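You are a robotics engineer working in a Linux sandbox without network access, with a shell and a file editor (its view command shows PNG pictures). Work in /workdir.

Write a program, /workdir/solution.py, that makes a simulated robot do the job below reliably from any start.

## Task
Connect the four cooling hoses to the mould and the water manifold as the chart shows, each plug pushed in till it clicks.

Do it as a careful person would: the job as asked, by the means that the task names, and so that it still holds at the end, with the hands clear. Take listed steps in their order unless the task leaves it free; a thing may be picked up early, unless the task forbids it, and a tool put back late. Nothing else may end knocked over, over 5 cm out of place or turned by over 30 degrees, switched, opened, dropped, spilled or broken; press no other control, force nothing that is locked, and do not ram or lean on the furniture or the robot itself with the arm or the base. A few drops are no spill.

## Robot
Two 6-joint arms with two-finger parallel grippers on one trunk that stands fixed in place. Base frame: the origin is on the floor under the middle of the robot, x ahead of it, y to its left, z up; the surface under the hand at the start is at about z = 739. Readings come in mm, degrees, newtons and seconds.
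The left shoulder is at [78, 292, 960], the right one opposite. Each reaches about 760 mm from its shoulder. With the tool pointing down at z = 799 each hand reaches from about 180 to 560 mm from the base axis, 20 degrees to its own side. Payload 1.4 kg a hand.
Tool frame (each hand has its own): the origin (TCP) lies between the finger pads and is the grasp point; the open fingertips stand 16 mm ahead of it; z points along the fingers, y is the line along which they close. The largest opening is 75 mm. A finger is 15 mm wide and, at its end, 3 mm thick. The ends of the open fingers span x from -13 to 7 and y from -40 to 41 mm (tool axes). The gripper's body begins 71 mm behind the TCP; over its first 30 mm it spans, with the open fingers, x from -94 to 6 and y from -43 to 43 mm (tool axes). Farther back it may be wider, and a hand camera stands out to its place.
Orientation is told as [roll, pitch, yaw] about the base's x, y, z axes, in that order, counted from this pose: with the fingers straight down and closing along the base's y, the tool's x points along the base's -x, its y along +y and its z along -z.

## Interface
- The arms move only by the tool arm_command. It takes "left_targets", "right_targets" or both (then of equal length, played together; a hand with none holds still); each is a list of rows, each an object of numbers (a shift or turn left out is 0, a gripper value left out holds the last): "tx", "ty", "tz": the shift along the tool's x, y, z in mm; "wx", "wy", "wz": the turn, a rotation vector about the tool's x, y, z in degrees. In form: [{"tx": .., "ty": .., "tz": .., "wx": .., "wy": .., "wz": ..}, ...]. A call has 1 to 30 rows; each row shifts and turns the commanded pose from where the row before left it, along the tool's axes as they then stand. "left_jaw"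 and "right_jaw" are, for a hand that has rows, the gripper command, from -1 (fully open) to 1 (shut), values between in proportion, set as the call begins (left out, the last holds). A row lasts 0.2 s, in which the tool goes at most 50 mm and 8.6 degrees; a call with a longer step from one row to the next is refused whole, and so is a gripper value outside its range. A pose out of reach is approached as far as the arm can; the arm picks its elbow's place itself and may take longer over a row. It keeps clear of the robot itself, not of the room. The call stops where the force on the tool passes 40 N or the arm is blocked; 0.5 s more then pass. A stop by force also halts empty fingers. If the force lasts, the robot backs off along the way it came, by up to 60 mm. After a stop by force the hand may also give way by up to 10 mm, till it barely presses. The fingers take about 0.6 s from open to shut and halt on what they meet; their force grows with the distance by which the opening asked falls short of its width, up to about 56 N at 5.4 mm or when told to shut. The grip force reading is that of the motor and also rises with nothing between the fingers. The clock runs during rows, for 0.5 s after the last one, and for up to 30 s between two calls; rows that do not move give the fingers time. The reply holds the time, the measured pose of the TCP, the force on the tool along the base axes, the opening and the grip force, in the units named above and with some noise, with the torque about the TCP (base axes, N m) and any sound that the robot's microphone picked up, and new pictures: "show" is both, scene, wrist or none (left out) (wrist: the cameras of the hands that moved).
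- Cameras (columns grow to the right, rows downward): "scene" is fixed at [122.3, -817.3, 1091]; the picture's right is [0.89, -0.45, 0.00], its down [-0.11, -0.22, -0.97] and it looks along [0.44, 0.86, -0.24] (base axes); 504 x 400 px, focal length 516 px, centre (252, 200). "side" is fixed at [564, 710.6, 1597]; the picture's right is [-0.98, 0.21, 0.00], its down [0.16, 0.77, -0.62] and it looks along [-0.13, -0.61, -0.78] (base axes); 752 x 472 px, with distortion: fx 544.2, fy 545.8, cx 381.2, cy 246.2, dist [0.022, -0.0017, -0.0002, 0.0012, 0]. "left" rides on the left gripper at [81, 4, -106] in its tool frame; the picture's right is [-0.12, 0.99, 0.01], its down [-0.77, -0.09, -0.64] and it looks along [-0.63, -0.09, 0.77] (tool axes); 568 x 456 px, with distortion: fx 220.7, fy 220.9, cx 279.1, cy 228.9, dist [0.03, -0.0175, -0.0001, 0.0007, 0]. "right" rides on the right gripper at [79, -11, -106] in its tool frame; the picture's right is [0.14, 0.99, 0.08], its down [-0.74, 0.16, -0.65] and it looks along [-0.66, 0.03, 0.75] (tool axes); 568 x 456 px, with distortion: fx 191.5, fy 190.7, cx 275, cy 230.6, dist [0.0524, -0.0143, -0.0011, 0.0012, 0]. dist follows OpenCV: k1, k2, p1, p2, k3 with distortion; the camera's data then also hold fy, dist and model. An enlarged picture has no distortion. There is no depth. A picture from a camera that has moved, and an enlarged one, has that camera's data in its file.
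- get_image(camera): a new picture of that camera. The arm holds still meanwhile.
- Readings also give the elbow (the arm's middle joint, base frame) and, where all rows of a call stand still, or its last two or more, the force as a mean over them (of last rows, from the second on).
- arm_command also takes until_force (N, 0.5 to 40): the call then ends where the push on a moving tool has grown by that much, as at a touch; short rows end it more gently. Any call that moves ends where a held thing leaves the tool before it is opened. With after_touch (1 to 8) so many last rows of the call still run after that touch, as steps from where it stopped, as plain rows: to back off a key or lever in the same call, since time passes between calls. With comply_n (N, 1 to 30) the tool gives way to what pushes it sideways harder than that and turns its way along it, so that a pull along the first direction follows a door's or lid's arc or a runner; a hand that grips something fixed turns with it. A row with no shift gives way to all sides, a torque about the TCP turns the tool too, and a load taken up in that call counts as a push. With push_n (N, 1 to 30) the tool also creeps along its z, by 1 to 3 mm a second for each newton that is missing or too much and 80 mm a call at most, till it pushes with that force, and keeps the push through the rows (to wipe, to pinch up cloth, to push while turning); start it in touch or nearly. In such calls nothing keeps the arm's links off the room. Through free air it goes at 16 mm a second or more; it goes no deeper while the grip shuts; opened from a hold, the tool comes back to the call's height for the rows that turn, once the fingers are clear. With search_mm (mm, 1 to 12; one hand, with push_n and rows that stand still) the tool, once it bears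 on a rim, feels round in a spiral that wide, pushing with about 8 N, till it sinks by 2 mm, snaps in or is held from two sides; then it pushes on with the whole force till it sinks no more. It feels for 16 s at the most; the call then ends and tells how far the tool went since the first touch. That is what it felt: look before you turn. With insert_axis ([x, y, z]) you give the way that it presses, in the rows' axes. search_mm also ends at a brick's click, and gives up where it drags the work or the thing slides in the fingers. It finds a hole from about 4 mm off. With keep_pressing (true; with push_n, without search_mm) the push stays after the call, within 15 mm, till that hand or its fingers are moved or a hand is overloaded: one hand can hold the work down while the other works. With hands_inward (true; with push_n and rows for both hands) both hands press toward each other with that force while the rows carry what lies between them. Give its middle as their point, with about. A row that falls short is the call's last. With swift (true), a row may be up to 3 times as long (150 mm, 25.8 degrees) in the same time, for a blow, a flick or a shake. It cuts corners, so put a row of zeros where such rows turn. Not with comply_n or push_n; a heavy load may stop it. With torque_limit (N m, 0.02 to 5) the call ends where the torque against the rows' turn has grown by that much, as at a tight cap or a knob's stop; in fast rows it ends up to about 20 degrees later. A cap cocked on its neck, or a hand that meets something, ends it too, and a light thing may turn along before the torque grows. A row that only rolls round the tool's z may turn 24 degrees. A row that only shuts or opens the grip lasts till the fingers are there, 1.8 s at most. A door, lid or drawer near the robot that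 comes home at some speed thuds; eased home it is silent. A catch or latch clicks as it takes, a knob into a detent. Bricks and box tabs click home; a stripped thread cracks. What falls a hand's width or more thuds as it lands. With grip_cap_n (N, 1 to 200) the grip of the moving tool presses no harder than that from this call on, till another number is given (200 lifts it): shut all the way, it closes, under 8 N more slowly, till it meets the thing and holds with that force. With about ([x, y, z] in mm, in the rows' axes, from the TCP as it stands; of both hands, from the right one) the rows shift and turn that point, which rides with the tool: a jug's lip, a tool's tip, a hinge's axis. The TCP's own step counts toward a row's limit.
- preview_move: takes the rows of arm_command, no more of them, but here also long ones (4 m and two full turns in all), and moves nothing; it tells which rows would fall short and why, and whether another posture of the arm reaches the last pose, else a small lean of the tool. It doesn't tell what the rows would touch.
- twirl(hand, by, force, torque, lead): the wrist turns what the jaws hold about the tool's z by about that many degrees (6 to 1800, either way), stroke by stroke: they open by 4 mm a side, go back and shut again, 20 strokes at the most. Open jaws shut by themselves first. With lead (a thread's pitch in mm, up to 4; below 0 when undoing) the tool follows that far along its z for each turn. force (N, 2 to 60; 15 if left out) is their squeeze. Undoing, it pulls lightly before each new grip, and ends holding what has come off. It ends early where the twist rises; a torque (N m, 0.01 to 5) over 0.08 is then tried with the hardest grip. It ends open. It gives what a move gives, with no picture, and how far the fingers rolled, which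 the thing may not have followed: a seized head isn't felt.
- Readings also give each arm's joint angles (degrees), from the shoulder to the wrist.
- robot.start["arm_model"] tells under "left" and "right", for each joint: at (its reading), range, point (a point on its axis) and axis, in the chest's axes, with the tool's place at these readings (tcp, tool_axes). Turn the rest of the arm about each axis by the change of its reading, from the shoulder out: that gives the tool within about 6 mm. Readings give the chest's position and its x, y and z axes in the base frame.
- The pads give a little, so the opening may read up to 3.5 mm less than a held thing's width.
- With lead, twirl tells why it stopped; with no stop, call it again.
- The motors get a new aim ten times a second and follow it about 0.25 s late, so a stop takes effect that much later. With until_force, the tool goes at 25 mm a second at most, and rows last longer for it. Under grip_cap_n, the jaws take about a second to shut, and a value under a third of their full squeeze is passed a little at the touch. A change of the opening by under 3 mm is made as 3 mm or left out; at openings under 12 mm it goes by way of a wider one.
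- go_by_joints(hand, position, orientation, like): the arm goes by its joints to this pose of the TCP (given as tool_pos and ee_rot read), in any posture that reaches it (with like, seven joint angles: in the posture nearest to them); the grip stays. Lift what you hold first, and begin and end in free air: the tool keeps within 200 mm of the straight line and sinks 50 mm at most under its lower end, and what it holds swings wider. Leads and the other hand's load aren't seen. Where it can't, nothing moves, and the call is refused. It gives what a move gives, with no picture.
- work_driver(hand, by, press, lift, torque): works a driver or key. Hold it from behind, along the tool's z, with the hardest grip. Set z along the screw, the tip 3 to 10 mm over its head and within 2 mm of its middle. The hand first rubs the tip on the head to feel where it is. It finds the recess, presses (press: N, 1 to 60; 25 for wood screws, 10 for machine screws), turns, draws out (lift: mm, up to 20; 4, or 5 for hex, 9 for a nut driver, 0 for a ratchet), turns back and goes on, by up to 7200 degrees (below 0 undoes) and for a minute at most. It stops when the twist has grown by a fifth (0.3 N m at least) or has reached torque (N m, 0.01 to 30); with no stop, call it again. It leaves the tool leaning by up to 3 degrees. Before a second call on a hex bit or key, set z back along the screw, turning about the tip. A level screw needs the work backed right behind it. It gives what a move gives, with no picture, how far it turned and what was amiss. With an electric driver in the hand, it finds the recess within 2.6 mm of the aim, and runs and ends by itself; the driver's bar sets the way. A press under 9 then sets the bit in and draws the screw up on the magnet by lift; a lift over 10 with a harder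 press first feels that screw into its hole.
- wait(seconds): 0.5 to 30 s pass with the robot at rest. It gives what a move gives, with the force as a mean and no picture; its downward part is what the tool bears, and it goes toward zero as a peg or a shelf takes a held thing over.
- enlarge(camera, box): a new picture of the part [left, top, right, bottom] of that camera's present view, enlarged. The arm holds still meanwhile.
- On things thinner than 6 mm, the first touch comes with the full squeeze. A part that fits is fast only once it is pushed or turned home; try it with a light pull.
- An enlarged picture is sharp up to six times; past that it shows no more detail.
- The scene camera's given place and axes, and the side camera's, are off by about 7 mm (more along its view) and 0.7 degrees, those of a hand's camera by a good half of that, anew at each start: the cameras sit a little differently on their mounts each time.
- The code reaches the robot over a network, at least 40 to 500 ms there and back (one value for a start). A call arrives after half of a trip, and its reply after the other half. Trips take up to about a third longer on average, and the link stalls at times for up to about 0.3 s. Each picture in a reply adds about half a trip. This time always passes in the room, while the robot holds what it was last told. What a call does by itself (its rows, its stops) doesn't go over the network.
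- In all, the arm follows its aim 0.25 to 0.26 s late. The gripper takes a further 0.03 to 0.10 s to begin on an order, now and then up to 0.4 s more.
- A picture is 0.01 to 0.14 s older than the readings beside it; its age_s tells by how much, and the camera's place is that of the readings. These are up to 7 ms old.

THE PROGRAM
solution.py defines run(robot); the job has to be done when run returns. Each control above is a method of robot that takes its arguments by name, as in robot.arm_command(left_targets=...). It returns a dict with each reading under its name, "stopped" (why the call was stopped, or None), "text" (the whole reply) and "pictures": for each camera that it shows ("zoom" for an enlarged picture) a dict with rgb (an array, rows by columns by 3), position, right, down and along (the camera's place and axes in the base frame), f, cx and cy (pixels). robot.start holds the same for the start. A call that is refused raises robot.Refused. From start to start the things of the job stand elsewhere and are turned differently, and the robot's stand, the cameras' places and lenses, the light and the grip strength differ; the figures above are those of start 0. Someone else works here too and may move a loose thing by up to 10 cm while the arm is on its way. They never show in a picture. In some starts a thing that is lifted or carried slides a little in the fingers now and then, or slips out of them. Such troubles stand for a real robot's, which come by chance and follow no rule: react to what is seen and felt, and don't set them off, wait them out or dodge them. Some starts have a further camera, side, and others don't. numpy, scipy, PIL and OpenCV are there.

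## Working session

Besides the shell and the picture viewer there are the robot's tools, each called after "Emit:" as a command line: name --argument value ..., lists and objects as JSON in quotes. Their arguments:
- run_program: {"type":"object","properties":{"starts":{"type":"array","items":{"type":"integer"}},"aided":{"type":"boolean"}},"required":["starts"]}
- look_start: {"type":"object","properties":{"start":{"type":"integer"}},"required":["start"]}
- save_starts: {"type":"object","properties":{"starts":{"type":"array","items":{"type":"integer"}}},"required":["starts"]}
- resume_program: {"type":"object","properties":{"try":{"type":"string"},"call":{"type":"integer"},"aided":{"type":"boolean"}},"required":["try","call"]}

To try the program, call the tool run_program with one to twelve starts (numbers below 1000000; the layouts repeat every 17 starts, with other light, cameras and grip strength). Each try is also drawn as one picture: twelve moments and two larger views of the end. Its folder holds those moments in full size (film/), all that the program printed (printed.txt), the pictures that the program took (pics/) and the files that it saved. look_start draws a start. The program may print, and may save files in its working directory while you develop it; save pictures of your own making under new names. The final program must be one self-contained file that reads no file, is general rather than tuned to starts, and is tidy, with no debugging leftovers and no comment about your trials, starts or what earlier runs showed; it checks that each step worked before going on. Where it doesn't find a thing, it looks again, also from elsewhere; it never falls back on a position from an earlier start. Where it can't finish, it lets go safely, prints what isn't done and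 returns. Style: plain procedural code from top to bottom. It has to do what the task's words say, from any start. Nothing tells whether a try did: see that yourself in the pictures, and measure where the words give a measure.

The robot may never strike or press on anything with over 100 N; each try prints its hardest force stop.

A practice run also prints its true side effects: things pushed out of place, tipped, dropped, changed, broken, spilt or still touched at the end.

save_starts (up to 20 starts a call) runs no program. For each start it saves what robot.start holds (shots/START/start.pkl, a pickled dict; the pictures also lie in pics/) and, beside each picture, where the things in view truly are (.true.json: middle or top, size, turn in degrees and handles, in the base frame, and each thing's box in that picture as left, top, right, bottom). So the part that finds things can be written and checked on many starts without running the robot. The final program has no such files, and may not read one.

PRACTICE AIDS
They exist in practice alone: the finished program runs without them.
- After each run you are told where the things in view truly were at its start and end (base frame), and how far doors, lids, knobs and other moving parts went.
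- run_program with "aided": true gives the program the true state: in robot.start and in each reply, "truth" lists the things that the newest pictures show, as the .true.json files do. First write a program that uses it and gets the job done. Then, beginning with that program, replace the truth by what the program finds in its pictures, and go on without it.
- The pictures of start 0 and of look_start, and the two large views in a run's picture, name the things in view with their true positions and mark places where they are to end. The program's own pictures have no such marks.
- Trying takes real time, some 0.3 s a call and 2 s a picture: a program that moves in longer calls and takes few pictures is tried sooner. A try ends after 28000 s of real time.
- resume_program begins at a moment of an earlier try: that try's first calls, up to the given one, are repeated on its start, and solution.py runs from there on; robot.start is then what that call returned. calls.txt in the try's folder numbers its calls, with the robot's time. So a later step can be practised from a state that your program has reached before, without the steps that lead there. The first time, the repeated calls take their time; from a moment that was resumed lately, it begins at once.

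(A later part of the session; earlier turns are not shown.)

```bash
cd /workdir && cat src/f_plan.py src/g_act.py
```

```text
# ---------------------------------------------------------------- choosing what to do

def gripper_points(opening):
    """Points on the outside of the fingers, the gripper's body and the camera, in the tool's axes."""
    depths = [-62, -42, -20, 0, 13.7]
    z, share, side = (grid.ravel() for grid in np.meshgrid(np.linspace(-62, 13.7, 14), np.linspace(0, 1, 5), [-1, 1]))
    front, thickness = np.interp(z, depths, [-85, -50, -33, -17, -6]), np.interp(z, depths, [26, 20, 12, 6, 2.5])
    fingers = np.c_[FINGERTIP[0] + share * (front - FINGERTIP[0]), side * (opening / 2 + thickness), z]
    return np.vstack([fingers, np.mgrid[-94:6:8j, -44:44:7j, -115:-71:4j].reshape(3, -1).T,
                      np.mgrid[30:105:6j, -34:34:5j, -135:-90:4j].reshape(3, -1).T])


def grasp_pose(rig, plug, grasp):
    """The tool's pose for a grasp of a plug, and the direction from which it comes."""
    axes = axes_along(plug["axis"], grasp["roll"])
    tool = axes @ attitude(grasp["yaw"], grasp["lean"])
    position = plug["tip"] + axes @ [-grasp["back"] * rig["size"], 0, 7]
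    corners = np.array([[x, y * (grasp["opening"] / 2 + 2.5), FINGERTIP[2]] for x in (-6, 6.5) for y in (-1, 1)])
    sunk = 0 if hangs(rig, middle_of(plug)) else max(-in_rig(rig, position + corners @ tool.T)[:, 2].min(), 0)
    return position + axes[:, 2] * sunk, tool, axes[:, 2]


def crowding(plug, opening):
    """How much of the places where the fingers come down beside a plug is taken by hoses or plugs, from 0 to 1."""
    view, axes = plug["view"], axes_along(plug["axis"])
    aside = np.linspace(9, opening / 2 + 4, 8)
    back, left = np.meshgrid(np.arange(-48, -24, 3), np.r_[-aside, aside])
    points = plug["tip"] + np.dstack([back, left, np.full(back.shape, -3)]) @ axes.T
    beside = np.abs(unit(np.cross(points - view["eye"], plug["axis"])) @ (plug["tip"] - view["eye"])) > 10.5
    return np.sum(sample(any_colour(view), project(view, points)) * beside) / (beside.sum() + 1)


def best_grasp(bot, rig, hand, plug, ready, margin=0.0):
    """The cheapest grasp of a plug as (cost, grasp); with ready, only such that it can go straight into a port."""
    holds = [(0, HOLD_LEAN, HOLD_BACK)] if ready else [(0, 33, 34), (0, 15, 30), (0, 0, 28), (180, 0, 26), (180, 25, 22)]
    if hangs(rig, middle_of(plug)):
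        rolls, openings = {roll: (roll / 30) ** 2 for roll in range(-120, 121, 10)}, {40: 0}
    else:
        rolls = {roll: (roll / 10) ** 2 for roll in (0, 8, -8, 16, -16) + (() if ready else (23, -23, 30, -30))}
        openings = {width: (30 - width) / 8 + (40 * crowding(plug, width) if "view" in plug else 0) for width in (30, 22)}
    best = (np.inf, None)
    for (yaw, lean, back), roll, opening in itertools.product(holds, rolls, openings):
        cost = rolls[roll] + openings[opening] + yaw / 90
        if cost >= best[0]:
            continue
        grasp = {"hand": hand, "yaw": yaw, "lean": lean, "back": back, "roll": roll, "opening": opening}
        position, tool, upward = grasp_pose(rig, plug, grasp)
        room = min(joint_room(joints_for(bot, hand, position + lift * upward, tool)) for lift in (0, 50))
        if room < 1 + margin:
            continue
        points = position + gripper_points(opening) @ tool.T
        gap = min(clearance(rig, points).min() - margin, box_gap(in_rig(rig, points), *BENCH).min())
        cost += max(5 - gap, 0) * 1.5 + max(10 - room, 0) / 4
        if cost < best[0] and gap > (1 if ready else -8):
            best = (cost, grasp)
    return best


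def port_pose(rig, port, held, offset):
    """The tool's pose that points the held plug straight at a port, its tip offset from it in the rig's axes."""
    across = unit(np.cross(held["axis"], [0, 1, 0]))
    tool = rig["axes"] @ np.array([held["axis"], np.cross(across, held["axis"]), across])
    return rig["ports"][port] + rig["axes"] @ offset - tool @ held["tip"], tool


def usual_hold(rig):
    tool = attitude(0, HOLD_LEAN)
    return {"tip": tool.T @ [HOLD_BACK * rig["size"], 0, -8], "axis": tool.T @ [1, 0, 0]}


def reach_cost(bot, rig, hand, port):
    """How awkward a port is for a hand; infinite unless it can push there with all the force that it may need."""
    q = joints_for(bot, hand, *port_pose(rig, port, usual_hold(rig), [SEAT_DEPTH + 3, 0, 0]))
    pushing = q + joint_torques(hand, q, 28 * rig["axes"][:, 0], rig["ports"][port]) / STIFFNESS
    return abs(q[0]) / 15 if min(joint_room(q) - 8, joint_room(pushing)) > 0 else np.inf


def is_short(rig, ends):
    """Whether the hose between two ports is one of the short ones, which loop back into the mould."""
    return np.linalg.norm(rig["ports"][ends[0]] - rig["ports"][ends[1]]) < 230


def port_left(rig, port):
    return in_rig(rig, rig["ports"][port])[1]


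def port_turns(rig, circuit):
    """Each free port's turn in the order in which the hoses least hinder each other.

    Short hoses come first, one by one, the wider loop before the one within it.  Then the long ones are made fast
    at the manifold, so that neither can push the other off the table.  Inner ports go before outer ones.
    """
    ranks = {}
    for colour, ends in circuit.items():
        for port in set(ends) - set(rig["seated"]):
            if is_short(rig, ends):
                ranks[port] = (colour not in rig["seated"].values(), port_left(rig, ends[1]) - port_left(rig, ends[0]))
            else:
                ranks[port] = (2 + (port == ends[0]), abs(port_left(rig, port) - MANIFOLD / 2))
    return {port: sorted(set(ranks.values())).index(rank) for port, rank in ranks.items()}


def closing_cost(bot, rig, first, second):
    """How awkward it will be to take the plug that hangs from a short hose's first port to its second."""
    plug = {"tip": from_rig(rig, [-280, port_left(rig, first), -75]), "axis": plug_axes(rig["yaw"] + 180, -50)[:, 0]}
    leftward = port_left(rig, second) - port_left(rig, first)
    return min(best_grasp(bot, rig, hand, plug, True, 3)[0] + reach_cost(bot, rig, hand, second)
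               + 6 * (SIDE[hand] * leftward > 0) for hand in HANDS) + 2 * (PORTS[first][1] > PORTS[second][1])


def hose_steps(bot, rig, ends, plugs, turns):
    """The steps that would get one hose on, each with a cost.  Unless ready, a step only lays a plug anew."""
    free, short = [port for port in ends if port in turns], is_short(rig, ends)
    for plug, port in itertools.product(plugs[:len(free)], free):
        other, (ahead, left, _) = ends[port == ends[0]], in_rig(rig, middle_of(plug))
        step = {"plug": plug, "port": port, "short": short, "anchor": None, "least_left": -np.inf}
        cost = 25 * turns[port] + 20 * (1 - plug["scores"][0])
        laying_cost = cost + 15
        if other in rig["seated"]:
            step["anchor"] = rig["ports"][other] - 50 * rig["axes"][:, 0]
        elif short:
            cost += min(closing_cost(bot, rig, port, other), 20) - 5
            laying_cost = cost + 15
        else:
            mates = [mate for mate in plugs[:2] if mate is not plug]
            if (left > in_rig(rig, middle_of(mates[0]))[1] if mates else plug["axis"][1] > 0) != (port == ends[0]):
                continue
            if port == ends[0]:
                step["least_left"] = port_left(rig, other) + 500
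                if ahead < -140 or left < step["least_left"] - 60:
                    laying_cost = 25 * turns[other] - 12
        if step["anchor"] is None and ahead < EDGE + 25:
            laying_cost = -15
        yield cost, dict(step, ready=True)
        yield laying_cost, dict(step, ready=False)


def choose_step(bot, rig, circuit, plugs, setbacks):
    """The easiest next step with its grasp, or None.  What has gone wrong before counts as harder."""
    options, turns = [], port_turns(rig, circuit)
    for colour, ends in circuit.items():
        steps = hose_steps(bot, rig, ends, [plug for plug in plugs if plug["colour"] == colour], turns)
        for (cost, step), hand in itertools.product(steps, HANDS):
            grasp_cost, grasp = best_grasp(bot, rig, hand, step["plug"], step["ready"], 2.5 * step["ready"])
            cost += grasp_cost + (reach_cost(bot, rig, hand, step["port"]) if step["ready"] else 0)
            for setback in setbacks:
                if setback["plug"]["colour"] == colour:
                    same = np.linalg.norm(middle_of(setback["plug"]) - middle_of(step["plug"])) < 40
                    cost += 5 * same * (1 + (setback["hand"] == hand) + (setback["ready"] == step["ready"]))
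            options.append((cost, dict(step, hand=hand, grasp=grasp)))
    options = sorted((option for option in options if option[0] < np.inf), key=lambda option: option[0])
    dbg("options", [(round(c), o["port"], o["hand"][0], o["ready"], round(in_rig(rig, o["plug"]["tip"])[1])) for c, o in options[:6]])  #D
    return options[0][1] if options else None


def laying_places(rig, step):
    """Where a plug might be laid, as (cost, middle, axes): well inside the table, with its hose along the edge."""
    plug, anchor = step["plug"], step["anchor"]
    lengthwise = rig["yaw"] + (90 if plug["axis"] @ rig["axes"][:, 1] > 0 else -90)
    for ahead, shift, swing in itertools.product((-60, -80, -100, -120), range(-300, 301, 20), range(-30, 31, 10)):
        left, axes = in_rig(rig, middle_of(plug))[1] + shift, turn([0, 0, lengthwise + swing])
        middle = from_rig(rig, [ahead, left, PLUG_RADIUS + 1])
        pushed_back = max((middle_of(plug) - middle) @ axes[:, 0], 0)
        if anchor is None:
            safe = -175 < in_rig(rig, middle - 250 * axes[:, 0])[0] < -30
        else:
            safe = np.linalg.norm(middle - anchor) < (200 if step["short"] else 480)
        if safe and on_bench(rig, middle, 30):
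            yield (np.linalg.norm(middle - middle_of(plug)) + 2 * pushed_back + abs(swing)
                   + 3 * max(step["least_left"] - left, 0), middle, axes)


def laying_pose(bot, rig, views, step):
    """The tool's pose for laying a held plug down in a free place from which a hand can take it to its port."""
    places, hand = list(laying_places(rig, step)), step["hand"]
    patch = np.mgrid[-36:24:11j, -25:25:11j, -5:-5:1j].reshape(3, -1).T
    patches = np.array([middle + patch @ axes.T for _, middle, axes in places])
    taken = np.max([sample(any_colour(view) - colour_maps(view)[step["plug"]["colour"]] * 0.7, project(view, patches))
                    for view in views], axis=0)
    taken = np.mean(taken * (np.linalg.norm(np.cross(patches - step["plug"]["tip"], step["plug"]["axis"]), axis=2) > 13), axis=1)
    takers = [taker for taker in HANDS if reach_cost(bot, rig, taker, step["port"]) < np.inf]
    for margin, i in itertools.product((7, 3, None), np.argsort([place[0] for place in places] + 1000 * taken)):
        laid = {"tip": places[i][1] + 27 * places[i][2][:, 0], "axis": places[i][2][:, 0]}
        position, tool, _ = grasp_pose(rig, laid, dict(step["grasp"], roll=0))
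        if (joint_room(joints_for(bot, hand, position, tool)) > 2
                and clearance(rig, position + gripper_points(30) @ tool.T).min() > 8
                and (margin is None or any(best_grasp(bot, rig, taker, laid, True, margin)[0] < 3 for taker in takers))):
            dbg("  lay at", in_rig(rig, places[i][1]), heading(laid["axis"]), margin)  #D
            return position, tool
    return grasp_pose(rig, step["plug"], step["grasp"])[:2]


# ---------------------------------------------------------------- handling the plugs

def at_height(rig, position, height):
    return np.r_[position[:2], rig["origin"][2] + height]


def holding(bot, rig, hand):
    return abs(bot["reply"][hand + "_width"] - GRIP_WIDTH * rig["size"]) < 2


def let_go(bot, rig, hand):
    """Open the fingers a little and take the hand up and away."""
    position, tool = tool_pose(bot, hand)
    move(bot, hand, [(position, tool)], opening=max(26, bot["reply"][hand + "_width"] + 6), rest=3)
    away = tool @ turn([0, HOLD_LEAN, 0]) @ -UP if hangs(rig, position) else unit(UP - tool[:, 2])
    move(bot, hand, [(position + 30 * away, tool)], step=10)
    move(bot, hand, [(at_height(rig, position + 30 * (away - tool[:, 2]), 170), tool)], step=20)


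def look_closely(bot, rig, step):
    """Look at the step's plug from above and from behind, and mend the step by that.  False if it is no longer there."""
    plug, hand, size = step["plug"], step["hand"], rig["size"]

    def adopt(seen):
        grasp = best_grasp(bot, rig, hand, seen, True)[1] if step["ready"] else None
        step.update(plug=seen, ready=grasp is not None, grasp=grasp or best_grasp(bot, rig, hand, seen, False)[1])
        return step["grasp"] is not None

    if "side_views" in plug:
        first = plug["side_views"][hand]
    else:
        facing = attitude(heading(plug["axis"]) + step["grasp"]["yaw"], 12)
        move(bot, hand, [(at_height(rig, middle_of(plug), 150), facing)], opening=45, rest=3)
        first = look_at(bot, hand, middle_of(plug), 65)
        near = [other for other in loose_plugs(rig, first)
                if other["colour"] == plug["colour"] and np.linalg.norm(middle_of(other) - middle_of(plug)) < 50]
        dbg("  above", first["n"], [(in_rig(rig, p["tip"]), p["scores"]) for p in near] or None)  #D
        if not near or not adopt(near[0]):
            return False
    plug = step["plug"]
    position, tool, upward = grasp_pose(rig, plug, step["grasp"])
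    hover = position + 62 * upward
    if not move(bot, hand, [(at_height(rig, hover, 140), tool), (hover, tool)], 25, step["grasp"]["opening"], rest=3):
        return False
    behind = look_at(bot, hand, middle_of(plug), 50)
    nearer = plug["tip"] + np.arange(-12, 70, 1.5)[:, None] * unit(first["eye"] - middle_of(plug))
    guess = dict(plug, tip=nearer[contrast(behind, plug["colour"], nearer, plug["axis"], size, 2.2).mean(axis=1).argmax()])
    plug = fit_plug([first, behind], guess, size, near_to(plug) if "side_views" in plug else lying(rig))
    dbg("  behind", behind["n"], in_rig(rig, plug["tip"]), np.degrees(plug["axis"][2]), *plug["scores"], step["grasp"] if min(plug["scores"]) > 0.25 else None)  #D
    return min(plug["scores"]) > 0.25 and adopt(plug)


def pick(bot, rig, step):
    """Close the fingers on the step's plug.  A loose hose that they only just hold is not taken to its port."""
    hand = step["hand"]
    position, tool, upward = grasp_pose(rig, step["plug"], step["grasp"])
    move(bot, hand, [(position + 57 * upward, tool)], 15, step["grasp"]["opening"])
    lead = creep(bot, hand, (position, tool), FINGERTIP, -upward, (47, 38, 30, 23), 1.3)
    pressing = 0 if hangs(rig, position) else 4
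    if lead is None or not move(bot, hand, [(position + lead - pressing * upward, tool)], step=4):
        return False
    dbg("  down", (tool_pose(bot, hand)[0] - position) @ axes_along(step["plug"]["axis"]))  #D
    look_at(bot, hand, middle_of(step["plug"]), 50)  #D
    drive(bot, {hand: []}, opening=0, rest=6)
    dbg("  shut", (tool_pose(bot, hand)[0] - position) @ axes_along(step["plug"]["axis"]), bot["reply"][hand + "_width"] / rig["size"])  #D
    shallow = (tool_pose(bot, hand)[0] - position) @ upward > 8
    step["ready"] = step["ready"] and holding(bot, rig, hand) and not (shallow and step["anchor"] is None)
    return bot["reply"][hand + "_width"] > 4


def route_to(bot, rig, step, goal):
    """The poses by which a held plug goes over the other hoses to above its goal.

    A loose hose is drawn along straight and turned last.  A short one is too stiff to be turned on the table, where
    it would sweep the others off: it is lifted clear, and its far end comes to hang over the table's edge.
    From there that end is brought round in an arc.  A hose with one end seated, at its anchor, is never stretched.
    """
    hand, anchor = step["hand"], step["anchor"]
    position, tool = tool_pose(bot, hand)
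    swing = turn_vector(goal[1] @ tool.T)
    swept = in_rig(rig, np.array([position, position - 220 * tool[:, 2], goal[0], goal[0] - 220 * goal[1][:, 2]]))[:, 1]
    hurdles = [in_rig(rig, rig["ports"][port]) for port in rig["seated"]]
    height = max([55, in_rig(rig, goal[0])[2] + 10]
                 + [up + 50 for _, left, up in hurdles if swept.min() - 40 < left < swept.max() + 40])
    if step["short"] and anchor is None and abs(swing[2]) > 45:
        height = 235
    reach = np.inf if anchor is None else max(np.linalg.norm(position - anchor), np.linalg.norm(goal[0] - anchor), 170)

    def aloft(point):
        local = in_rig(rig, point)
        point = from_rig(rig, [np.clip(local[0], -150, -78), local[1], height])
        if anchor is not None:
            level = at_height(rig, anchor, height)
            spare = np.sqrt(reach ** 2 - (level[2] - anchor[2]) ** 2)
            point = level + (point - level) * min(spare / np.linalg.norm(point - level), 1)
        return point

    start, end = (aloft(position), tool), (aloft(goal[0]), goal[1])
    if step["short"] and anchor is not None and (hangs(rig, position) or hangs(rig, goal[0])):
        arc = [(at_height(rig, anchor - rig["axes"] @ [out, SIDE[hand] * aside, 0], up),
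                attitude(rig["yaw"] - SIDE[hand] * yaw, lean))
               for out, aside, up, yaw, lean in ((210, 40, 60, 150, 15), (170, 100, 110, 110, 30), (110, 130, 120, 60, 35))]
        return arc + [end] if hangs(rig, position) else [start] + arc[::-1]
    way = end[0] - start[0]
    if anchor is None and way @ step["plug"]["axis"] > 70:
        bends = [(end[0] - 50 * unit(way), turn(share * swing) @ tool) for share in np.linspace(0, 1, 9)]
        return [start] + [bend for bend in bends if joint_room(joints_for(bot, hand, *bend)) > 3][:1] + [end]
    return [start, end]


def carry(bot, rig, step, goal):
    """Take a held plug to a pose.  False if it was lost on the way."""
    hand, route = step["hand"], route_to(bot, rig, step, goal)
    position, tool = tool_pose(bot, hand)
    legs = [([(position + 25 * unit(UP - tool[:, 1] * tool[2, 1]), tool)], 10), (route, 18), ([goal], 14)]
    return all(move(bot, hand, poses, pace, rest=1) and bot["reply"][hand + "_width"] > 4 for poses, pace in legs)


def watch_from(bot, rig, hand, port, bearing):
    """Bring the free hand to where its camera sees a port from the side."""
    yaw = rig["yaw"] - SIDE[hand] * bearing
    for distance in range(150, 400, 15):
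        position = at_height(rig, rig["ports"][port] - 35 * rig["axes"][:, 0] - distance * turn([0, 0, yaw])[:, 0], 140)
        if joint_room(joints_for(bot, hand, position, attitude(yaw, 54))) > 8:
            break
    move(bot, hand, [(position + 40 * UP, attitude(yaw, 54)), (position, attitude(yaw, 54))], opening=70, rest=3)


def measure_hold(bot, rig, hand, port, held, colour):
    """See with both cameras how the plug lies in the fingers before its port.  None if it can't be made out."""
    watcher = HANDS[hand == "left"]
    for bearing in (55, 40, 68):
        watch_from(bot, rig, watcher, port, bearing)
        position, tool = tool_pose(bot, hand)
        plug = {"colour": colour, "tip": position + tool @ held["tip"], "axis": tool @ held["axis"]}
        scene = [rig["ports"][port], plug["tip"] - 56 * plug["axis"]]
        side, own = look_at(bot, watcher, scene, 25), look_at(bot, hand, scene, 20)
        align_to_port(rig, side, port)
        drift = align_to_port(rig, own, port)
        own["trusted"] = OUTLINE[:, :1] > 51
        position, tool = own["tool"][0] - drift, own["tool"][1]

        def between_fingers(plug):
            return [(plug["tip"] - 36 * plug["axis"] - position) @ tool[:, 1] / 0.3, plug["axis"] @ tool[:, 1] / 0.03]

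        guesses = [(middle_of(plug) + tool @ [x, 0, z], tool @ turn([0, pitch, 0]) @ held["axis"])
                   for x in range(-14, 15, 2) for z in range(-12, 13, 2) for pitch in range(-24, 25, 4)]
        middles, axes = np.transpose(guesses, (1, 0, 2))
        best = contrast(side, colour, middles + 27 * axes, axes, rig["size"], 2).mean(axis=1).argmax()
        plug = fit_plug([side, own], dict(plug, tip=middles[best] + 27 * axes[best], axis=axes[best]), rig["size"],
                        between_fingers)
        note(("hold", side["n"]), plug)  #D
        dbg("  hold", side["n"], plug["scores"][0], (plug["tip"] - position) @ tool @ attitude(0, HOLD_LEAN).T, np.degrees(plug["axis"] @ tool @ attitude(0, HOLD_LEAN).T)[1:])  #D
        if plug["scores"][0] > 0.35:
            return {"tip": tool.T @ (plug["tip"] - position - drift), "axis": tool.T @ plug["axis"]}
    return None


def fits_at_port(bot, rig, hand, port, held):
    """Whether a plug held so is held firmly and can go home without the hand meeting the mould or the table."""
    position, tool = port_pose(rig, port, held, [SEAT_DEPTH * rig["size"], 0, 0])
    points = position + gripper_points(GRIP_WIDTH) @ tool.T
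    dbg("  fits", clearance(dict(rig, seated={}), points).min(), clearance(rig, points).min())  #D
    return (clearance(dict(rig, seated={}), points).min() > 0.5 and in_rig(rig, points)[:, 2].min() > 10
            and joint_room(joints_for(bot, hand, position, tool)) > 2)


def push_home(bot, rig, hand, port, held, aim):
    """Enter the port and push harder and harder, straight through the plug, till it clicks."""
    mouth, inward = port_pose(rig, port, held, [0, *aim]), rig["axes"][:, 0]
    torques = joint_torques(hand, joints_for(bot, hand, *mouth), inward, rig["ports"][port])
    lead = creep(bot, hand, mouth, held["tip"], inward, (28, 21, 15, 11, 8, 5.5, 3.5), 0.8)
    if lead is None:
        return False
    look_at(bot, HANDS[hand == "left"], rig["ports"][port] - 20 * inward, 45)  #D

    def press(depths, forces):
        path = [joints_for(bot, hand, mouth[0] + lead + depth * inward, mouth[1]) + force * torques / STIFFNESS
                for depth, force in np.broadcast(depths, forces)]
        return drive(bot, {hand: np.clip(path, JOINT_MIN, JOINT_MAX)})

    def tip_at(force):
        position, tool = tool_pose(bot, hand, -force * torques)
        return (position + tool @ held["tip"] - rig["ports"][port]) @ rig["axes"]

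    going, clicked, force = press(np.arange(-1, 5), 0), False, 0
    dbg("  entered", aim, tip_at(0), lead)  #D
    while going and not clicked and force < 33:
        force += 3
        going = press(np.clip(tip_at(0)[0], 4, 20), [force - 1.5, force, force])
        clicked = any(sound in bot["reply"]["text"] for sound in ("snap", "click"))
        tip, felt = tip_at(force), np.linalg.norm(bot["reply"][hand + "_contact_force"])
        dbg("  push", force, tip, felt)  #D
        missed = (force >= 12 and tip[0] < 2.5) or np.linalg.norm(tip[1:]) > 12
        going = going and holding(bot, rig, hand) and felt < 35.5 and not missed
    if not bot["reply"]["stopped"]:
        press(np.clip(tip_at(force)[0], 0, 20), np.linspace(force, 0, 8))
    dbg("  eased", tip_at(0), clicked, force)  #D
    if not clicked:
        press(np.linspace(tip_at(0)[0], -20, 8), 0)
    return clicked


def plug_in(bot, rig, step):
    """Carry the held plug to its port and push it in.  True once it has clicked."""
    hand, port, colour, held = step["hand"], step["port"], step["plug"]["colour"], usual_hold(rig)
    showing = [-35, 0.45 * (bot["mount"][hand][0][1] + bot["errors"][hand][10]), -8]
    if not carry(bot, rig, step, port_pose(rig, port, held, showing)):
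        return False
    snap(bot, "show " + port)  #D
    for aim in ((0, 0.5), (0, 2), (2, 0), (-2, 0)):
        move(bot, hand, [port_pose(rig, port, held, showing)], step=10)
        held = measure_hold(bot, rig, hand, port, held, colour) if holding(bot, rig, hand) else None
        if held is None or not fits_at_port(bot, rig, hand, port, held):
            return False
        if push_home(bot, rig, hand, port, held, aim):
            return True
    return False
```

```bash
cd /workdir && cat src/z_run.py devtail.py seg.sh st.py
```

```text
# ---------------------------------------------------------------- the job

def get_bearings(bot):
    """Look round from many stances, measure the arms' errors, and find the rig."""
    stations, rig = [], None
    for shift in ((0, 0, 0, 0, 0), (-30, 30, 15, -8, -4)):
        for stance in STANCES:
            move_both(bot, np.add(stance, shift), opening=0, rest=3)
            stations += [[look(bot, hand, WIDE), look(bot, hand, NARROW)] for hand in HANDS]
        tips = {hand: fingertip_ray([narrow for _, narrow in stations if narrow["hand"] == hand]) for hand in HANDS}
        miss = calibrate(bot, stations, {hand: ray for hand, ray in tips.items() if ray is not None})
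        rig = find_rig([place_view(bot, view) for views in stations for view in views])
        dbg("calibrated", miss, bot["errors"], rig)  #D
        note("errors", bot["errors"]); note("rig", rig)  #D
        if rig is not None and miss < 1:
            break
    return rig


def get_circuit(bot, rig):
    """Read the chart that stands behind the manifold, till two pictures agree."""
    readings = []
    for stance, margin in itertools.product((STANCES[-1], (420, 250, 1100, -10, 60), (330, 120, 1050, 0, 65)), (170, 300)):
        move_both(bot, stance, rest=2)
        for hand in HANDS:
            circuit = read_chart(look_at(bot, hand, from_rig(rig, [[280, MANIFOLD + left, 170] for left in (-90, 90)]), margin))
            if circuit is not None and circuit in readings:
                return circuit
            readings.append(circuit)
    return None


def survey(bot, rig, variant):
    """Pictures of the whole table from above, each variant from another place."""
    ahead, aside, yaw = ((-150, 200, 0), (-100, 300, 0), (-190, 130, 0), (-80, 150, -25), (-200, 350, 20))[variant % 5]
    paths = {}
    for hand in HANDS:
        left = in_rig(rig, np.array([400, SIDE[hand] * aside, 0]))[1]
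        paths[hand] = path_through(bot, hand, [(from_rig(rig, [ahead, left, 260]), attitude(SIDE[hand] * yaw, 0))])
    drive(bot, paths, opening=0, rest=3)
    return [look_at(bot, hand, np.array([[x, SIDE[hand] * y, rig["origin"][2]] for x in (220, 620) for y in strip]))
            for hand in HANDS for strip in ((-100, 350), (230, 680))]


def look_over_edge(bot, rig, port, variant):
    """Pictures from both sides of where the free end of the hose in a port hangs."""
    ahead, aside, yaw = ((-170, 170, 80), (-210, 150, 70), (-150, 210, 85))[variant % 3]
    left = port_left(rig, port)
    poses = {hand: (from_rig(rig, [ahead, left + SIDE[hand] * aside, 170]), attitude(rig["yaw"] - SIDE[hand] * yaw, 30))
             for hand in HANDS}
    drive(bot, {hand: path_through(bot, hand, [poses[hand]]) for hand in HANDS}, opening=0, rest=5)
    region = from_rig(rig, [[EDGE - out, left + shift, -60] for out in (20, 70) for shift in (-60, 60)])
    return [look_at(bot, hand, region, 70) for hand in HANDS]


def find_plugs(bot, rig, circuit, variant):
    """The loose plugs and the pictures that show them.  The free end of a begun short hose is looked for first."""
    hanging = []
    for ends in circuit.values():
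        seated = [port for port in ends if port in rig["seated"]]
        if is_short(rig, ends) and len(seated) == 1:
            views = look_over_edge(bot, rig, seated[0], variant)
            hanging += hanging_plugs(rig, views, seated[0])
            dbg("EDGE", views[0]["n"], [(in_rig(rig, middle_of(p)), p["axis"] * 10, p["scores"]) for p in hanging])  #D
    views = survey(bot, rig, variant)
    return hanging + distinct([plug for view in views for plug in loose_plugs(rig, view)]), views


def seated_gap(bot, rig, port):
    """How far a port's plug is seen to stand out from home, from where the hands are; None if it isn't seen."""
    axis = rig["axes"][:, 0]
    home = {"colour": rig["seated"][port], "tip": rig["ports"][port] + SEAT_DEPTH * rig["size"] * axis, "axis": axis}

    def in_line(plug):
        return np.r_[np.cross(plug["tip"] - home["tip"], axis) / 1.5, np.cross(plug["axis"], axis) / 0.05]

    fits = [fit_plug([look_at(bot, hand, middle_of(home), 50)], home, rig["size"], in_line) for hand in HANDS]
    dbg("  seated", port, [(round(float(f["scores"][0]), 2), round(float((home["tip"] - f["tip"]) @ axis), 1)) for f in fits])  #D
    best = max(fits, key=lambda fit: fit["scores"][0])
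    return (home["tip"] - best["tip"]) @ axis if best["scores"][0] > 0.3 else None


def do_step(bot, rig, views, step):
    """Pick a plug up and put it into its port or, failing that, in a better place.  True if it went in."""
    hand, other = step["hand"], HANDS[step["hand"] == "left"]
    move(bot, other, [mirrored(other, *PARKED)])
    picked = look_closely(bot, rig, step) and pick(bot, rig, step)
    if "side_views" in step["plug"]: snap(bot, "pick " + step["port"])  #D
    seated = picked and step["ready"] and plug_in(bot, rig, step)
    move(bot, other, [mirrored(other, *PARKED)])
    if seated:
        rig["seated"][step["port"]] = step["plug"]["colour"]
    elif picked and bot["reply"][hand + "_width"] > 4:
        back = step["ready"] and "side_views" in step["plug"]
        carry(bot, rig, step, grasp_pose(rig, step["plug"], step["grasp"])[:2] if back else laying_pose(bot, rig, views, step))
    let_go(bot, rig, hand)
    snap(bot, "after " + step["port"])  #D
    dbg("STEP", step["plug"]["colour"], step["port"], hand, "ready" if step["ready"] else "relay", bool(seated or picked and not step["ready"]))  #D
    return seated


def connect_hoses(bot, rig, circuit):
    setbacks, variant = [], 0
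    for _ in range(20):
        plugs, views = find_plugs(bot, rig, circuit, variant)
        dbg("SURVEY", views[0]["n"], "call", _D["calls"], [(p["colour"][0], *in_rig(rig, middle_of(p)).round().astype(int).tolist(), round(heading(p["axis"])), round(100 * p["scores"][0])) for p in plugs])  #D
        if len(rig["seated"]) == len(PORTS):
            for port in rig["seated"]:
                seated_gap(bot, rig, port)
            return
        if bot["reply"]["time_s"] > _LIMIT or len(setbacks) > _SETBACKS: return  #D
        step = choose_step(bot, rig, circuit, plugs, setbacks)
        if step is None:
            variant += 1
        elif not do_step(bot, rig, views, dict(step)):
            setbacks.append(step)


def run(robot):
    bot = wake(robot)
    rig = get_bearings(bot)
    circuit = get_circuit(bot, rig)
    dbg(circuit)  #D
    connect_hoses(bot, rig, circuit)
    move_both(bot, PARKED)
    print("Connected:", rig["seated"])


import pickle as _pk, time as _tm, traceback as _tb
np.set_printoptions(precision=1, suppress=True, linewidth=220)
_D = {"views": [], "trace": [], "f": None, "t0": _tm.time(), "truth": None, "notes": {}}
_LIMIT, _SETBACKS = 1100, 8
def dbg(*a):
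    print(*[round(float(x), 2) if isinstance(x, (float, np.floating)) else x for x in a], file=_D["f"], flush=True)
def note(k, v): _D["notes"][k] = v
def trace(bot, paths):
    o = bot["reply"]
    extra = [l for l in o["text"].split("\n") if not l.startswith(("left_", "right_", "chest", "time_s", "left joints", "right joints", "stops so"))]
    _D["trace"].append(({h: bot["command"][h] for h in paths}, {k: v for k, v in o.items() if k not in ("pictures", "truth")}))
    if extra: dbg("   !! t", o["time_s"], "call", _D["calls"], extra)
def keep(bot, view):
    view["n"] = len(_D["views"]); view["truth"] = _D["truth"]; view["t"] = bot["reply"]["time_s"]; view["call"] = _D["calls"]
    _D["views"].append({k: v for k, v in view.items() if k != "rgb"})
def snap(bot, label):
    p = bot["robot"].get_image(camera="scene")["pictures"]["scene"]
    _D["snaps"] = _D.get("snaps", 0) + 1
    cv2.imwrite("s%02d_%s.jpg" % (_D["snaps"], label.replace(" ", "_")), np.asarray(p["rgb"], np.uint8)[..., ::-1])
class _Spy:
    def __init__(s, r): s.r = r; s.start = r.start; s.Refused = r.Refused; _D["calls"] = 0
    def __getattr__(s, n):
        def f(**k):
            _D["calls"] += 1
            o = getattr(s.r, n)(**k); _D["truth"] = o.get("truth")
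            return o
        return f
_run = run
def run(robot):
    _D["f"] = open("log.txt", "w")
    try: _run(_Spy(robot))
    except Exception:
        dbg(_tb.format_exc()); print("CRASH")
    finally:
        dbg("real time", _tm.time() - _D["t0"], "cpu", _tm.process_time(), "calls", _D["calls"])
        _pk.dump({"views": _D["views"], "trace": _D["trace"], "start": robot.start, "notes": _D["notes"]}, open("log.pkl", "wb"))
seg () 
{ 
    awk -v n="$2" '$1=="SURVEY"{p=($2==n)} p' runs/$1/log.txt | grep -vE "${3:-creep|push|  port}" | tr -d "'," | sed 's/np.float32//g;s/array//g;s/hand: //;s/  */ /g' | cut -c1-170
}
import sys,glob,re
for r in sys.argv[1:]:
  for d in sorted(glob.glob(f'runs/{r}_start*'),key=lambda d:int(d.split('start')[1])):
    out=[];cur=''
    for l in open(d+'/log.txt'):
        w=l.split()
        if not w: continue
        if w[0]=='SURVEY': cur=f'@{w[1]}:'
        elif w[0] in('above','behind') and w[-1]=='None': cur+=w[0][0].upper()
        elif w[0]=='shut': cur+='' if abs(float(w[-1])-16.7)<1 else f'w{float(w[-1]):.0f}'
        elif w[0]=='eased': cur+='.' if 'True' in l else 'x'
        elif w[0]=='!!' and 'snap' not in l: cur+='(thud)' if 'thud' in l else '(stop)' if 'stopped' in l else '(reach)' if 'reach' in l else '(!)'
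        elif w[0]=='STEP': out.append(f"{w[2][0]}{w[3][0]}{'' if w[4]=='ready' else '~'+w[4]}{cur}{'' if w[5]=='True' else 'FAIL'}");cur=''
        elif w[0]=='Traceback': out.append('CRASH')
        elif w[0]=='real': out.append(f'[{float(w[2]):.0f}s]')
    print(d[5:],' '.join(out))
```

```bash
cd /workdir && cat src/d_rig.py src/e_plug.py
```

```text
# ---------------------------------------------------------------- the mould, the manifold and the chart

def brassiness(rgb):
    red, green, blue = np.moveaxis(rgb.astype(np.float32), -1, 0)
    return (np.minimum(red, green) - blue) / (green + blue + 20)


def ring_pixels(view):
    """Middles of the brass rings in a picture."""
    brass, found = cv2.GaussianBlur(brassiness(view["rgb"]), (0, 0), 0.7), []
    for level in (0.2, 0.15, 0.25, 0.1):
        outlines, family = cv2.findContours((brass > level).astype(np.uint8), cv2.RETR_CCOMP, cv2.CHAIN_APPROX_NONE)
        for i, outline in enumerate(outlines):
            if family[0, i, 3] < 0 or cv2.contourArea(outline) < 6:
                continue
            hole, whole = cv2.moments(outline), cv2.moments(outlines[family[0, i, 3]])
            inner, outer = (np.array([m["m10"], m["m01"]]) / m["m00"] for m in (hole, whole))
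            if (1.5 < whole["m00"] / hole["m00"] < 5 and np.linalg.norm(inner - outer) < 0.1 * whole["m00"] ** 0.5
                    and all(np.linalg.norm(inner - other) > 4 for other in found)):
                found.append((inner + outer) / 2)
    return found


def meeting_point(eyes, rays):
    across = np.eye(3) - rays[:, :, None] * rays[:, None, :]
    return np.linalg.solve(across.sum(axis=0), np.einsum("nij,nj->i", across, eyes))


def ring_points(views):
    """Places at which three or more rays to brass rings meet."""
    lines = np.array([[view["eye"], ray] for view in views
                      for ray in bearings(view, ring_pixels(view)) @ view["axes"].T]).reshape(-1, 2, 3)
    eyes, rays, bundles, points = lines[:, 0], lines[:, 1], [], []
    for i in range(len(lines)):
        normals = np.cross(rays[i], rays[:i])
        sines = np.linalg.norm(normals, axis=1)
        for j in np.flatnonzero((sines > 0.2) & (np.abs(np.sum(normals * (eyes[:i] - eyes[i]), axis=1)) < sines)):
            point = meeting_point(eyes[[i, j]], rays[[i, j]])
            if 350 < point[0] < 800 and 740 < point[2] < 860:
                bundles.append(np.linalg.norm(np.cross(point - eyes, rays), axis=1) < 2.5)
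    while bundles and max(map(np.sum, bundles)) >= 3:
        best = max(bundles, key=np.sum)
        if np.ptp(rays[best], axis=0).max() > 0.1:
            points.append(meeting_point(eyes[best], rays[best]))
        bundles = [bundle & ~best for bundle in bundles]
    return np.array(points)


def find_rig(views):
    """Fit the pattern of the ports to the rings seen, or None.  The rig's x points into the mould's face."""
    points = ring_points(views)
    pattern = np.array([[0, left, up] for left, up in PORTS.values()], float)
    manifold = np.outer(np.arange(8) >= 6, [0, MANIFOLD, 0])
    for (first, second), start in itertools.product(itertools.permutations(points, 2), (0, 1)):
        size, yaw = np.linalg.norm(first - second) / 160, heading(first - second) - 90
        shape = size * pattern + manifold
        gaps = np.linalg.norm((first + (shape - shape[start]) @ turn([0, 0, yaw]).T)[:, None] - points, axis=2)
        seen = gaps.min(axis=1) < 8
        if 0.85 < size < 1.15 and abs(yaw) < 45 and seen.sum() >= 6:
            rings = points[gaps.argmin(axis=1)]

            def ports_at(fit):
                return fit[:3] + (fit[4] * pattern + manifold) @ turn([0, 0, fit[3]]).T

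            fit = least_squares(lambda fit: (ports_at(fit) - rings)[seen].ravel(), np.r_[first, yaw, size]).x
            return {"origin": fit[:3], "yaw": fit[3], "axes": turn([0, 0, fit[3]]), "size": fit[4], "seated": {},
                    "ports": dict(zip(PORTS, np.where(seen[:, None], rings, ports_at(fit))))}
    return None


def chart_map(view):
    """The homography from the chart's drawing to the picture, found from its eight brown dots, or None."""
    brass = cv2.GaussianBlur(brassiness(view["rgb"]), (0, 0), 1.0)
    for width, level in itertools.product((7, 5, 3), (0.22, 0.16, 0.29, 0.36)):
        blobs = cv2.morphologyEx((brass > level).astype(np.uint8), cv2.MORPH_OPEN, np.ones((width, width), np.uint8))
        _, _, boxes, middles = cv2.connectedComponentsWithStats(blobs)
        dots = middles[(boxes[:, 2:4].max(axis=1) < 45) & (boxes[:, 4] > 0.55 * boxes[:, 2] * boxes[:, 3])][:30]
        for corners in itertools.permutations(dots, 3):
            guess = cv2.getAffineTransform(CHART_DOTS[[0, 3, 4]], np.float32(corners))
            scale = np.sqrt(max(np.linalg.det(guess[:, :2]), 0))
            gaps = np.linalg.norm(cv2.transform(CHART_DOTS[:, None], guess) - dots, axis=2)
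            if gaps[:6].min(axis=1).max() >= 25 * scale or len(set(gaps[:6].argmin(axis=1))) < 6:
                continue
            mapping = cv2.findHomography(CHART_DOTS[:6], dots[gaps[:6].argmin(axis=1)])[0]
            if mapping is None:
                continue
            gaps = np.linalg.norm(cv2.perspectiveTransform(CHART_DOTS[:, None], mapping) - dots, axis=2)
            if gaps.min(axis=1).max() < 35 * scale and len(set(gaps.argmin(axis=1))) == 8:
                back, fits = cv2.findHomography(dots[gaps.argmin(axis=1)], CHART_DOTS, cv2.RANSAC, 6.0)
                if back is not None and fits.all():
                    return np.linalg.pinv(back)
    return None


def read_chart(view):
    """The two ports for each hose, by the colour of the line that leaves each dot.  None if unreadable."""
    mapping = chart_map(view)
    if mapping is None:
        return None
    angles = np.radians(np.arange(0, 360, 5))
    spokes = np.arange(15, 20)[:, None, None] * np.c_[np.cos(angles), np.sin(angles)]
    rings = np.array([sample(view["rgb"], cv2.perspectiveTransform(dot + spokes, mapping)).mean(axis=0)
                      for dot in CHART_DOTS])
    rings = np.float32(rings / np.median(rings[:6], axis=(0, 1)))
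    circuit = {colour: [] for colour in HUES}
    for port, ring, hues in zip(PORTS, rings, cv2.cvtColor(rings, cv2.COLOR_RGB2HSV)[..., 0]):
        hue = hues[np.ptp(ring, axis=1).argmax()]
        circuit[min(HUES, key=lambda colour: abs(wrap(hue - HUES[colour][0])))].append(port)
    return circuit if all(len(ports) == 2 for ports in circuit.values()) else None


def in_rig(rig, points):
    return (points - rig["origin"]) @ rig["axes"]


def from_rig(rig, points):
    return rig["origin"] + np.asarray(points, float) @ rig["axes"].T


def box_gap(points, low, high):
    """Distance of each point from a box; below zero inside."""
    outside = np.maximum(low - points, points - high)
    return np.linalg.norm(np.maximum(outside, 0), axis=-1) + np.minimum(outside.max(axis=-1), 0)


def clearance(rig, points):
    """Distance of each point from the mould, the manifold and the plugs in them."""
    local = in_rig(rig, points)
    gaps = [box_gap(local - [0, left, 0], *rig["size"] * np.array(corners)) for left, *corners in BLOCKS]
    for port in rig["seated"]:
        offset = local - in_rig(rig, rig["ports"][port])
        gaps.append(np.linalg.norm(offset - np.clip(offset, [-38, 0, 0], 0), axis=-1) - PLUG_RADIUS)
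    return np.min(gaps, axis=0)


def on_bench(rig, points, margin):
    """Whether points lie over the free part of the table, by a margin inside its edges."""
    inside = box_gap(in_rig(rig, points)[..., :2], BENCH[0][:2], BENCH[1][:2]) < -margin
    return inside & (clearance(rig, points) > max(margin, 1))


def align_to_port(rig, view, port):
    """Shift a view's camera by what it misses the port's brass ring, if that shows clearly."""
    left, up = np.meshgrid(np.arange(-90, 91) / 5, np.arange(-90, 91) / 5)
    offsets = np.dstack([0 * left, left, up]) @ rig["axes"].T
    patch = sample(np.clip(brassiness(view["rgb"]), 0, 0.3), project(view, rig["ports"][port] + offsets))
    ring = np.clip(2.2 - np.abs(np.hypot(left, up) / rig["size"] - 7.5), 0, 1)[35:-35, 35:-35]
    _, score, _, (column, row) = cv2.minMaxLoc(cv2.matchTemplate(patch, ring.astype(np.float32), cv2.TM_CCOEFF_NORMED))
    dbg("  port", view["n"], score, offsets[row + 55, column + 55] @ rig["axes"])  #D
    if score > 0.65:
        view["eye"] = view["eye"] - offsets[row + 55, column + 55]
    return offsets[row + 55, column + 55] * (score > 0.65)


# ---------------------------------------------------------------- seeing the hoses and plugs

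def colour_maps(view):
    """How much of each hose colour each pixel has.  Brass counts as yellow."""
    if "maps" not in view:
        rgb = cv2.GaussianBlur(view["rgb"].astype(np.float32), (0, 0), 0.7) + 4
        pixels = rgb[::4, ::4].reshape(-1, 3)
        grey = pixels[(np.ptp(pixels, axis=1) < 0.27 * pixels.max(axis=1)) & (pixels.min(axis=1) > 55)]
        cast = np.median(grey / grey.mean(axis=1, keepdims=True), axis=0) if len(grey) > 200 else np.float32(1)
        hue, saturation, _ = cv2.split(cv2.cvtColor(rgb / cast, cv2.COLOR_RGB2HSV))
        strength = np.clip((saturation - 0.2) / 0.3, 0, 1)
        view["maps"] = {colour: strength * (np.abs(wrap(hue - middle)) < width) for colour, (middle, width) in HUES.items()}
    return view["maps"]


def any_colour(view):
    return sum(colour_maps(view).values())


def outline(view, tips, axes, size):
    """Points on the outlines of plugs as a camera sees them, and the outward directions there."""
    tips, axes = np.reshape(tips, (-1, 1, 3)), np.reshape(axes, (-1, 1, 3))
    middles = tips - size * OUTLINE[:, :1] * axes
    sight = unit(middles - view["eye"])
    side = unit(np.cross(axes, sight))
    along, round_rim = np.cross(sight, side), np.cross(axes, side)
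    tilt = np.sum(along * round_rim, axis=-1, keepdims=True)
    cosine, sine = np.cos(np.radians(OUTLINE[:, 2:])), np.sin(np.radians(OUTLINE[:, 2:]))
    points = middles + size * OUTLINE[:, 1:2] * (cosine * side + sine * np.sign(tilt) * round_rim)
    return points, unit(cosine * (np.abs(tilt) + 1e-6) * side + sine * along)


def shades(view, colour, points):
    """How much the points near outlines show of what belongs there: the hose's colour or brass."""
    maps, pixels = colour_maps(view), project(view, points)
    return np.where(ON_SLEEVE, sample(maps[colour], pixels), sample(maps["yellow"], pixels))


def contrast(view, colour, tips, axes, size, band=1.5):
    """For each outline point, from -1 to 1, how well the picture bears out a plug's edge there."""
    points, outward = outline(view, tips, axes, size)
    return shades(view, colour, points - band * outward) - shades(view, colour, points + band * outward)


def find_edges(view, plug, size, reach):
    """The edges within reach of a plug's outline, as normals of planes through the camera, scaled by their trust."""
    points, outward = outline(view, plug["tip"], plug["axis"], size)
    steps = np.arange(-reach - 1, reach + 1.01, 0.2)[:, None]
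    profile = shades(view, plug["colour"], points + steps[..., None] * outward)
    drop = np.maximum(profile[:-10] - profile[10:], 0)
    middle = steps[5:-5]
    peak = middle[(drop * (1 - 0.3 * np.abs(middle) / reach)).argmax(axis=0), 0]
    near = drop ** 2 * (np.abs(middle - peak) < 1.5) + 1e-9
    edges = points[0] + outward[0] * ((near * middle).sum(axis=0) / near.sum(axis=0))[:, None]
    sight = unit(edges - view["eye"])
    normals = unit(outward[0] - sight * np.sum(sight * outward[0], axis=1, keepdims=True))
    return normals * np.clip(2.5 * drop.max(axis=0) - 0.6, 0, 1)[:, None] * view.get("trusted", 1)


def fit_plug(views, plug, size, expectation):
    """Move a plug till its outline lies on the edges in the pictures.  expectation gives further residuals."""
    def posed(x):
        return dict(plug, tip=x[:3], axis=unit(x[3:6]))

    def misses(x, planes):
        gaps = [np.sum((outline(view, x[:3], unit(x[3:6]), size)[0][0] - view["eye"]) * normals, axis=1)
                + blur * np.linalg.norm(normals, axis=1) for view, normals, blur in zip(views, planes, x[6:])]
        return np.r_[np.tanh(np.concatenate(gaps) / (0.5 * reach)), np.linalg.norm(x[3:6]) - 30, x[6:] / 0.3,
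                     expectation(posed(x))]

    x = np.r_[plug["tip"], 30 * plug["axis"], np.zeros(len(views))]
    for reach in (5, 4, 3, 2, 2):
        planes = [find_edges(view, posed(x), size, reach) for view in views]
        x = least_squares(misses, x, args=(planes,), method="lm", max_nfev=25).x
    scores = [contrast(view, plug["colour"], x[:3], unit(x[3:6]), size).mean() for view in views]
    return dict(posed(x), scores=scores)


def on_table(rig, view, pixels, height):
    rays = bearings(view, pixels) @ view["axes"].T
    return view["eye"] + rays * (rig["origin"][2] + height - view["eye"][2]) / np.minimum(rays[:, 2:], -0.01)


def lying(rig):
    """The expectation for a loose plug: most likely flat on the table."""
    def expectation(plug):
        height = middle_of(plug)[2] - rig["origin"][2] - PLUG_RADIUS * rig["size"]
        return [np.arcsinh(height / 2), min(height + 2, 0), plug["axis"][2] / 0.15]
    return expectation


def middle_of(plug):
    return plug["tip"] - 27 * plug["axis"]


def near_to(guess):
    """The expectation for a plug that hangs in the air: about where it was seen before."""
    return lambda plug: np.r_[(middle_of(plug) - middle_of(guess)) / 6, (plug["axis"] - guess["axis"]) / 0.06]


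def hangs(rig, point):
    return in_rig(rig, point)[0] < EDGE + 5 and in_rig(rig, point)[2] < 25


def brass_patches(view):
    """How many pixels each pixel lies inside a patch of brass, and the pixels at which that is greatest."""
    brass = colour_maps(view)["yellow"]
    patches = ndimage.binary_fill_holes(brass > 0.3) & (cv2.blur(brass, (9, 9)) > 0.1)
    thickness = cv2.distanceTransform(patches.astype(np.uint8), cv2.DIST_L2, 5)
    return thickness, np.argwhere((thickness > 2) & (thickness == ndimage.maximum_filter(thickness, 5)))[:, ::-1]


def loose_plugs(rig, view):
    """The plugs that lie loose in a picture: thick brass patches that have a plug's outline."""
    thickness, pixels = brass_patches(view)
    spots = on_table(rig, view, pixels, PLUG_RADIUS)
    radii = thickness[pixels[:, 1], pixels[:, 0]] * ((spots - view["eye"]) @ view["axes"][:, 2]) / view["f"]
    turns = [(turn([0, 0, yaw]), [ahead, aside, 0]) for yaw in range(0, 360, 8)
             for ahead in range(18, 37, 3) for aside in (-3, 0, 3)]
    shifts, axes = np.array([[frame @ shift, frame[:, 0]] for frame, shift in turns]).transpose(1, 0, 2)
    tried, plugs = [], []
    for i in np.argsort(-radii):
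        spot = spots[i]
        sight = np.linspace(spot, view["eye"], 80)
        if (radii[i] < 6 or any(np.linalg.norm(spot - other) < 12 for other in tried) or not on_bench(rig, spot, 0)
                or clearance(rig, sight).min() < 1):
            continue
        tried.append(spot)
        scores = np.array([contrast(view, colour, spot + shifts, axes, rig["size"], 2.2).mean(axis=1) for colour in HUES])
        colour, best = np.unravel_index(scores.argmax(), scores.shape)
        opposite = np.where(axes @ axes[best] < 0, scores[colour], -1).argmax()
        fits = [fit_plug([view], {"colour": list(HUES)[colour], "tip": spot + shifts[k], "axis": axes[k]},
                         rig["size"], lying(rig)) for k in (best, opposite) if scores[colour, k] > 0.3]
        plugs += [dict(plug, view=view) for plug in fits if plug["scores"][0] > 0.47]
    return distinct(plugs)


def hanging_plugs(rig, views, port):
    """The free plug of the short hose in a port, from two pictures of the air beyond the table's edge."""
    colour, size = rig["seated"][port], rig["size"]
    (first, pixels), (second, _) = map(brass_patches, views)
    axes = np.array([plug_axes(yaw, pitch)[:, 0] for pitch in range(-85, 35, 10) for yaw in range(0, 360, 10)] * 4)
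    shifts = axes * np.repeat([20, 25, 30, 35], len(axes) // 4)[:, None]
    tried, plugs = [], []
    for ray in bearings(views[0], pixels) @ views[0]["axes"].T:
        spots = views[0]["eye"] + np.arange(120, 700, 2)[:, None] * ray
        radii = np.array([sample(thickness, project(view, spots[None]))[0] * ((spots - view["eye"]) @ view["axes"][:, 2])
                          / view["f"] for view, thickness in zip(views, (first, second))])
        possible = (np.linalg.norm(spots - rig["ports"][port], axis=1) < 350) & (in_rig(rig, spots)[:, 0] < EDGE + 5)
        radii = np.where(possible & (radii.min(axis=0) > 4) & (radii.max(axis=0) < 13), radii.mean(axis=0), 0)
        spot = spots[radii.argmax()]
        if radii.max() < 5.5 or any(np.linalg.norm(spot - other) < 10 for other in tried):
            continue
        tried.append(spot)
        best = sum(contrast(view, colour, spot + shifts, axes, size, 3).mean(axis=1) for view in views).argmax()
        guess = {"colour": colour, "tip": spot + shifts[best], "axis": axes[best]}
        plugs.append(dict(fit_plug(views, guess, size, near_to(guess)), side_views=dict(zip(HANDS, views))))
    return distinct([plug for plug in plugs if np.mean(plug["scores"]) > 0.4])[:1]


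def distinct(plugs):
    """The best of each group of sightings of one plug."""
    kept = []
    for plug in sorted(plugs, key=lambda plug: -plug["scores"][0]):
        if all(np.linalg.norm((middle_of(plug) - middle_of(other))[:2]) > (30 if plug["colour"] == other["colour"] else 14)
               for other in kept):
            kept.append(plug)
    return kept
```

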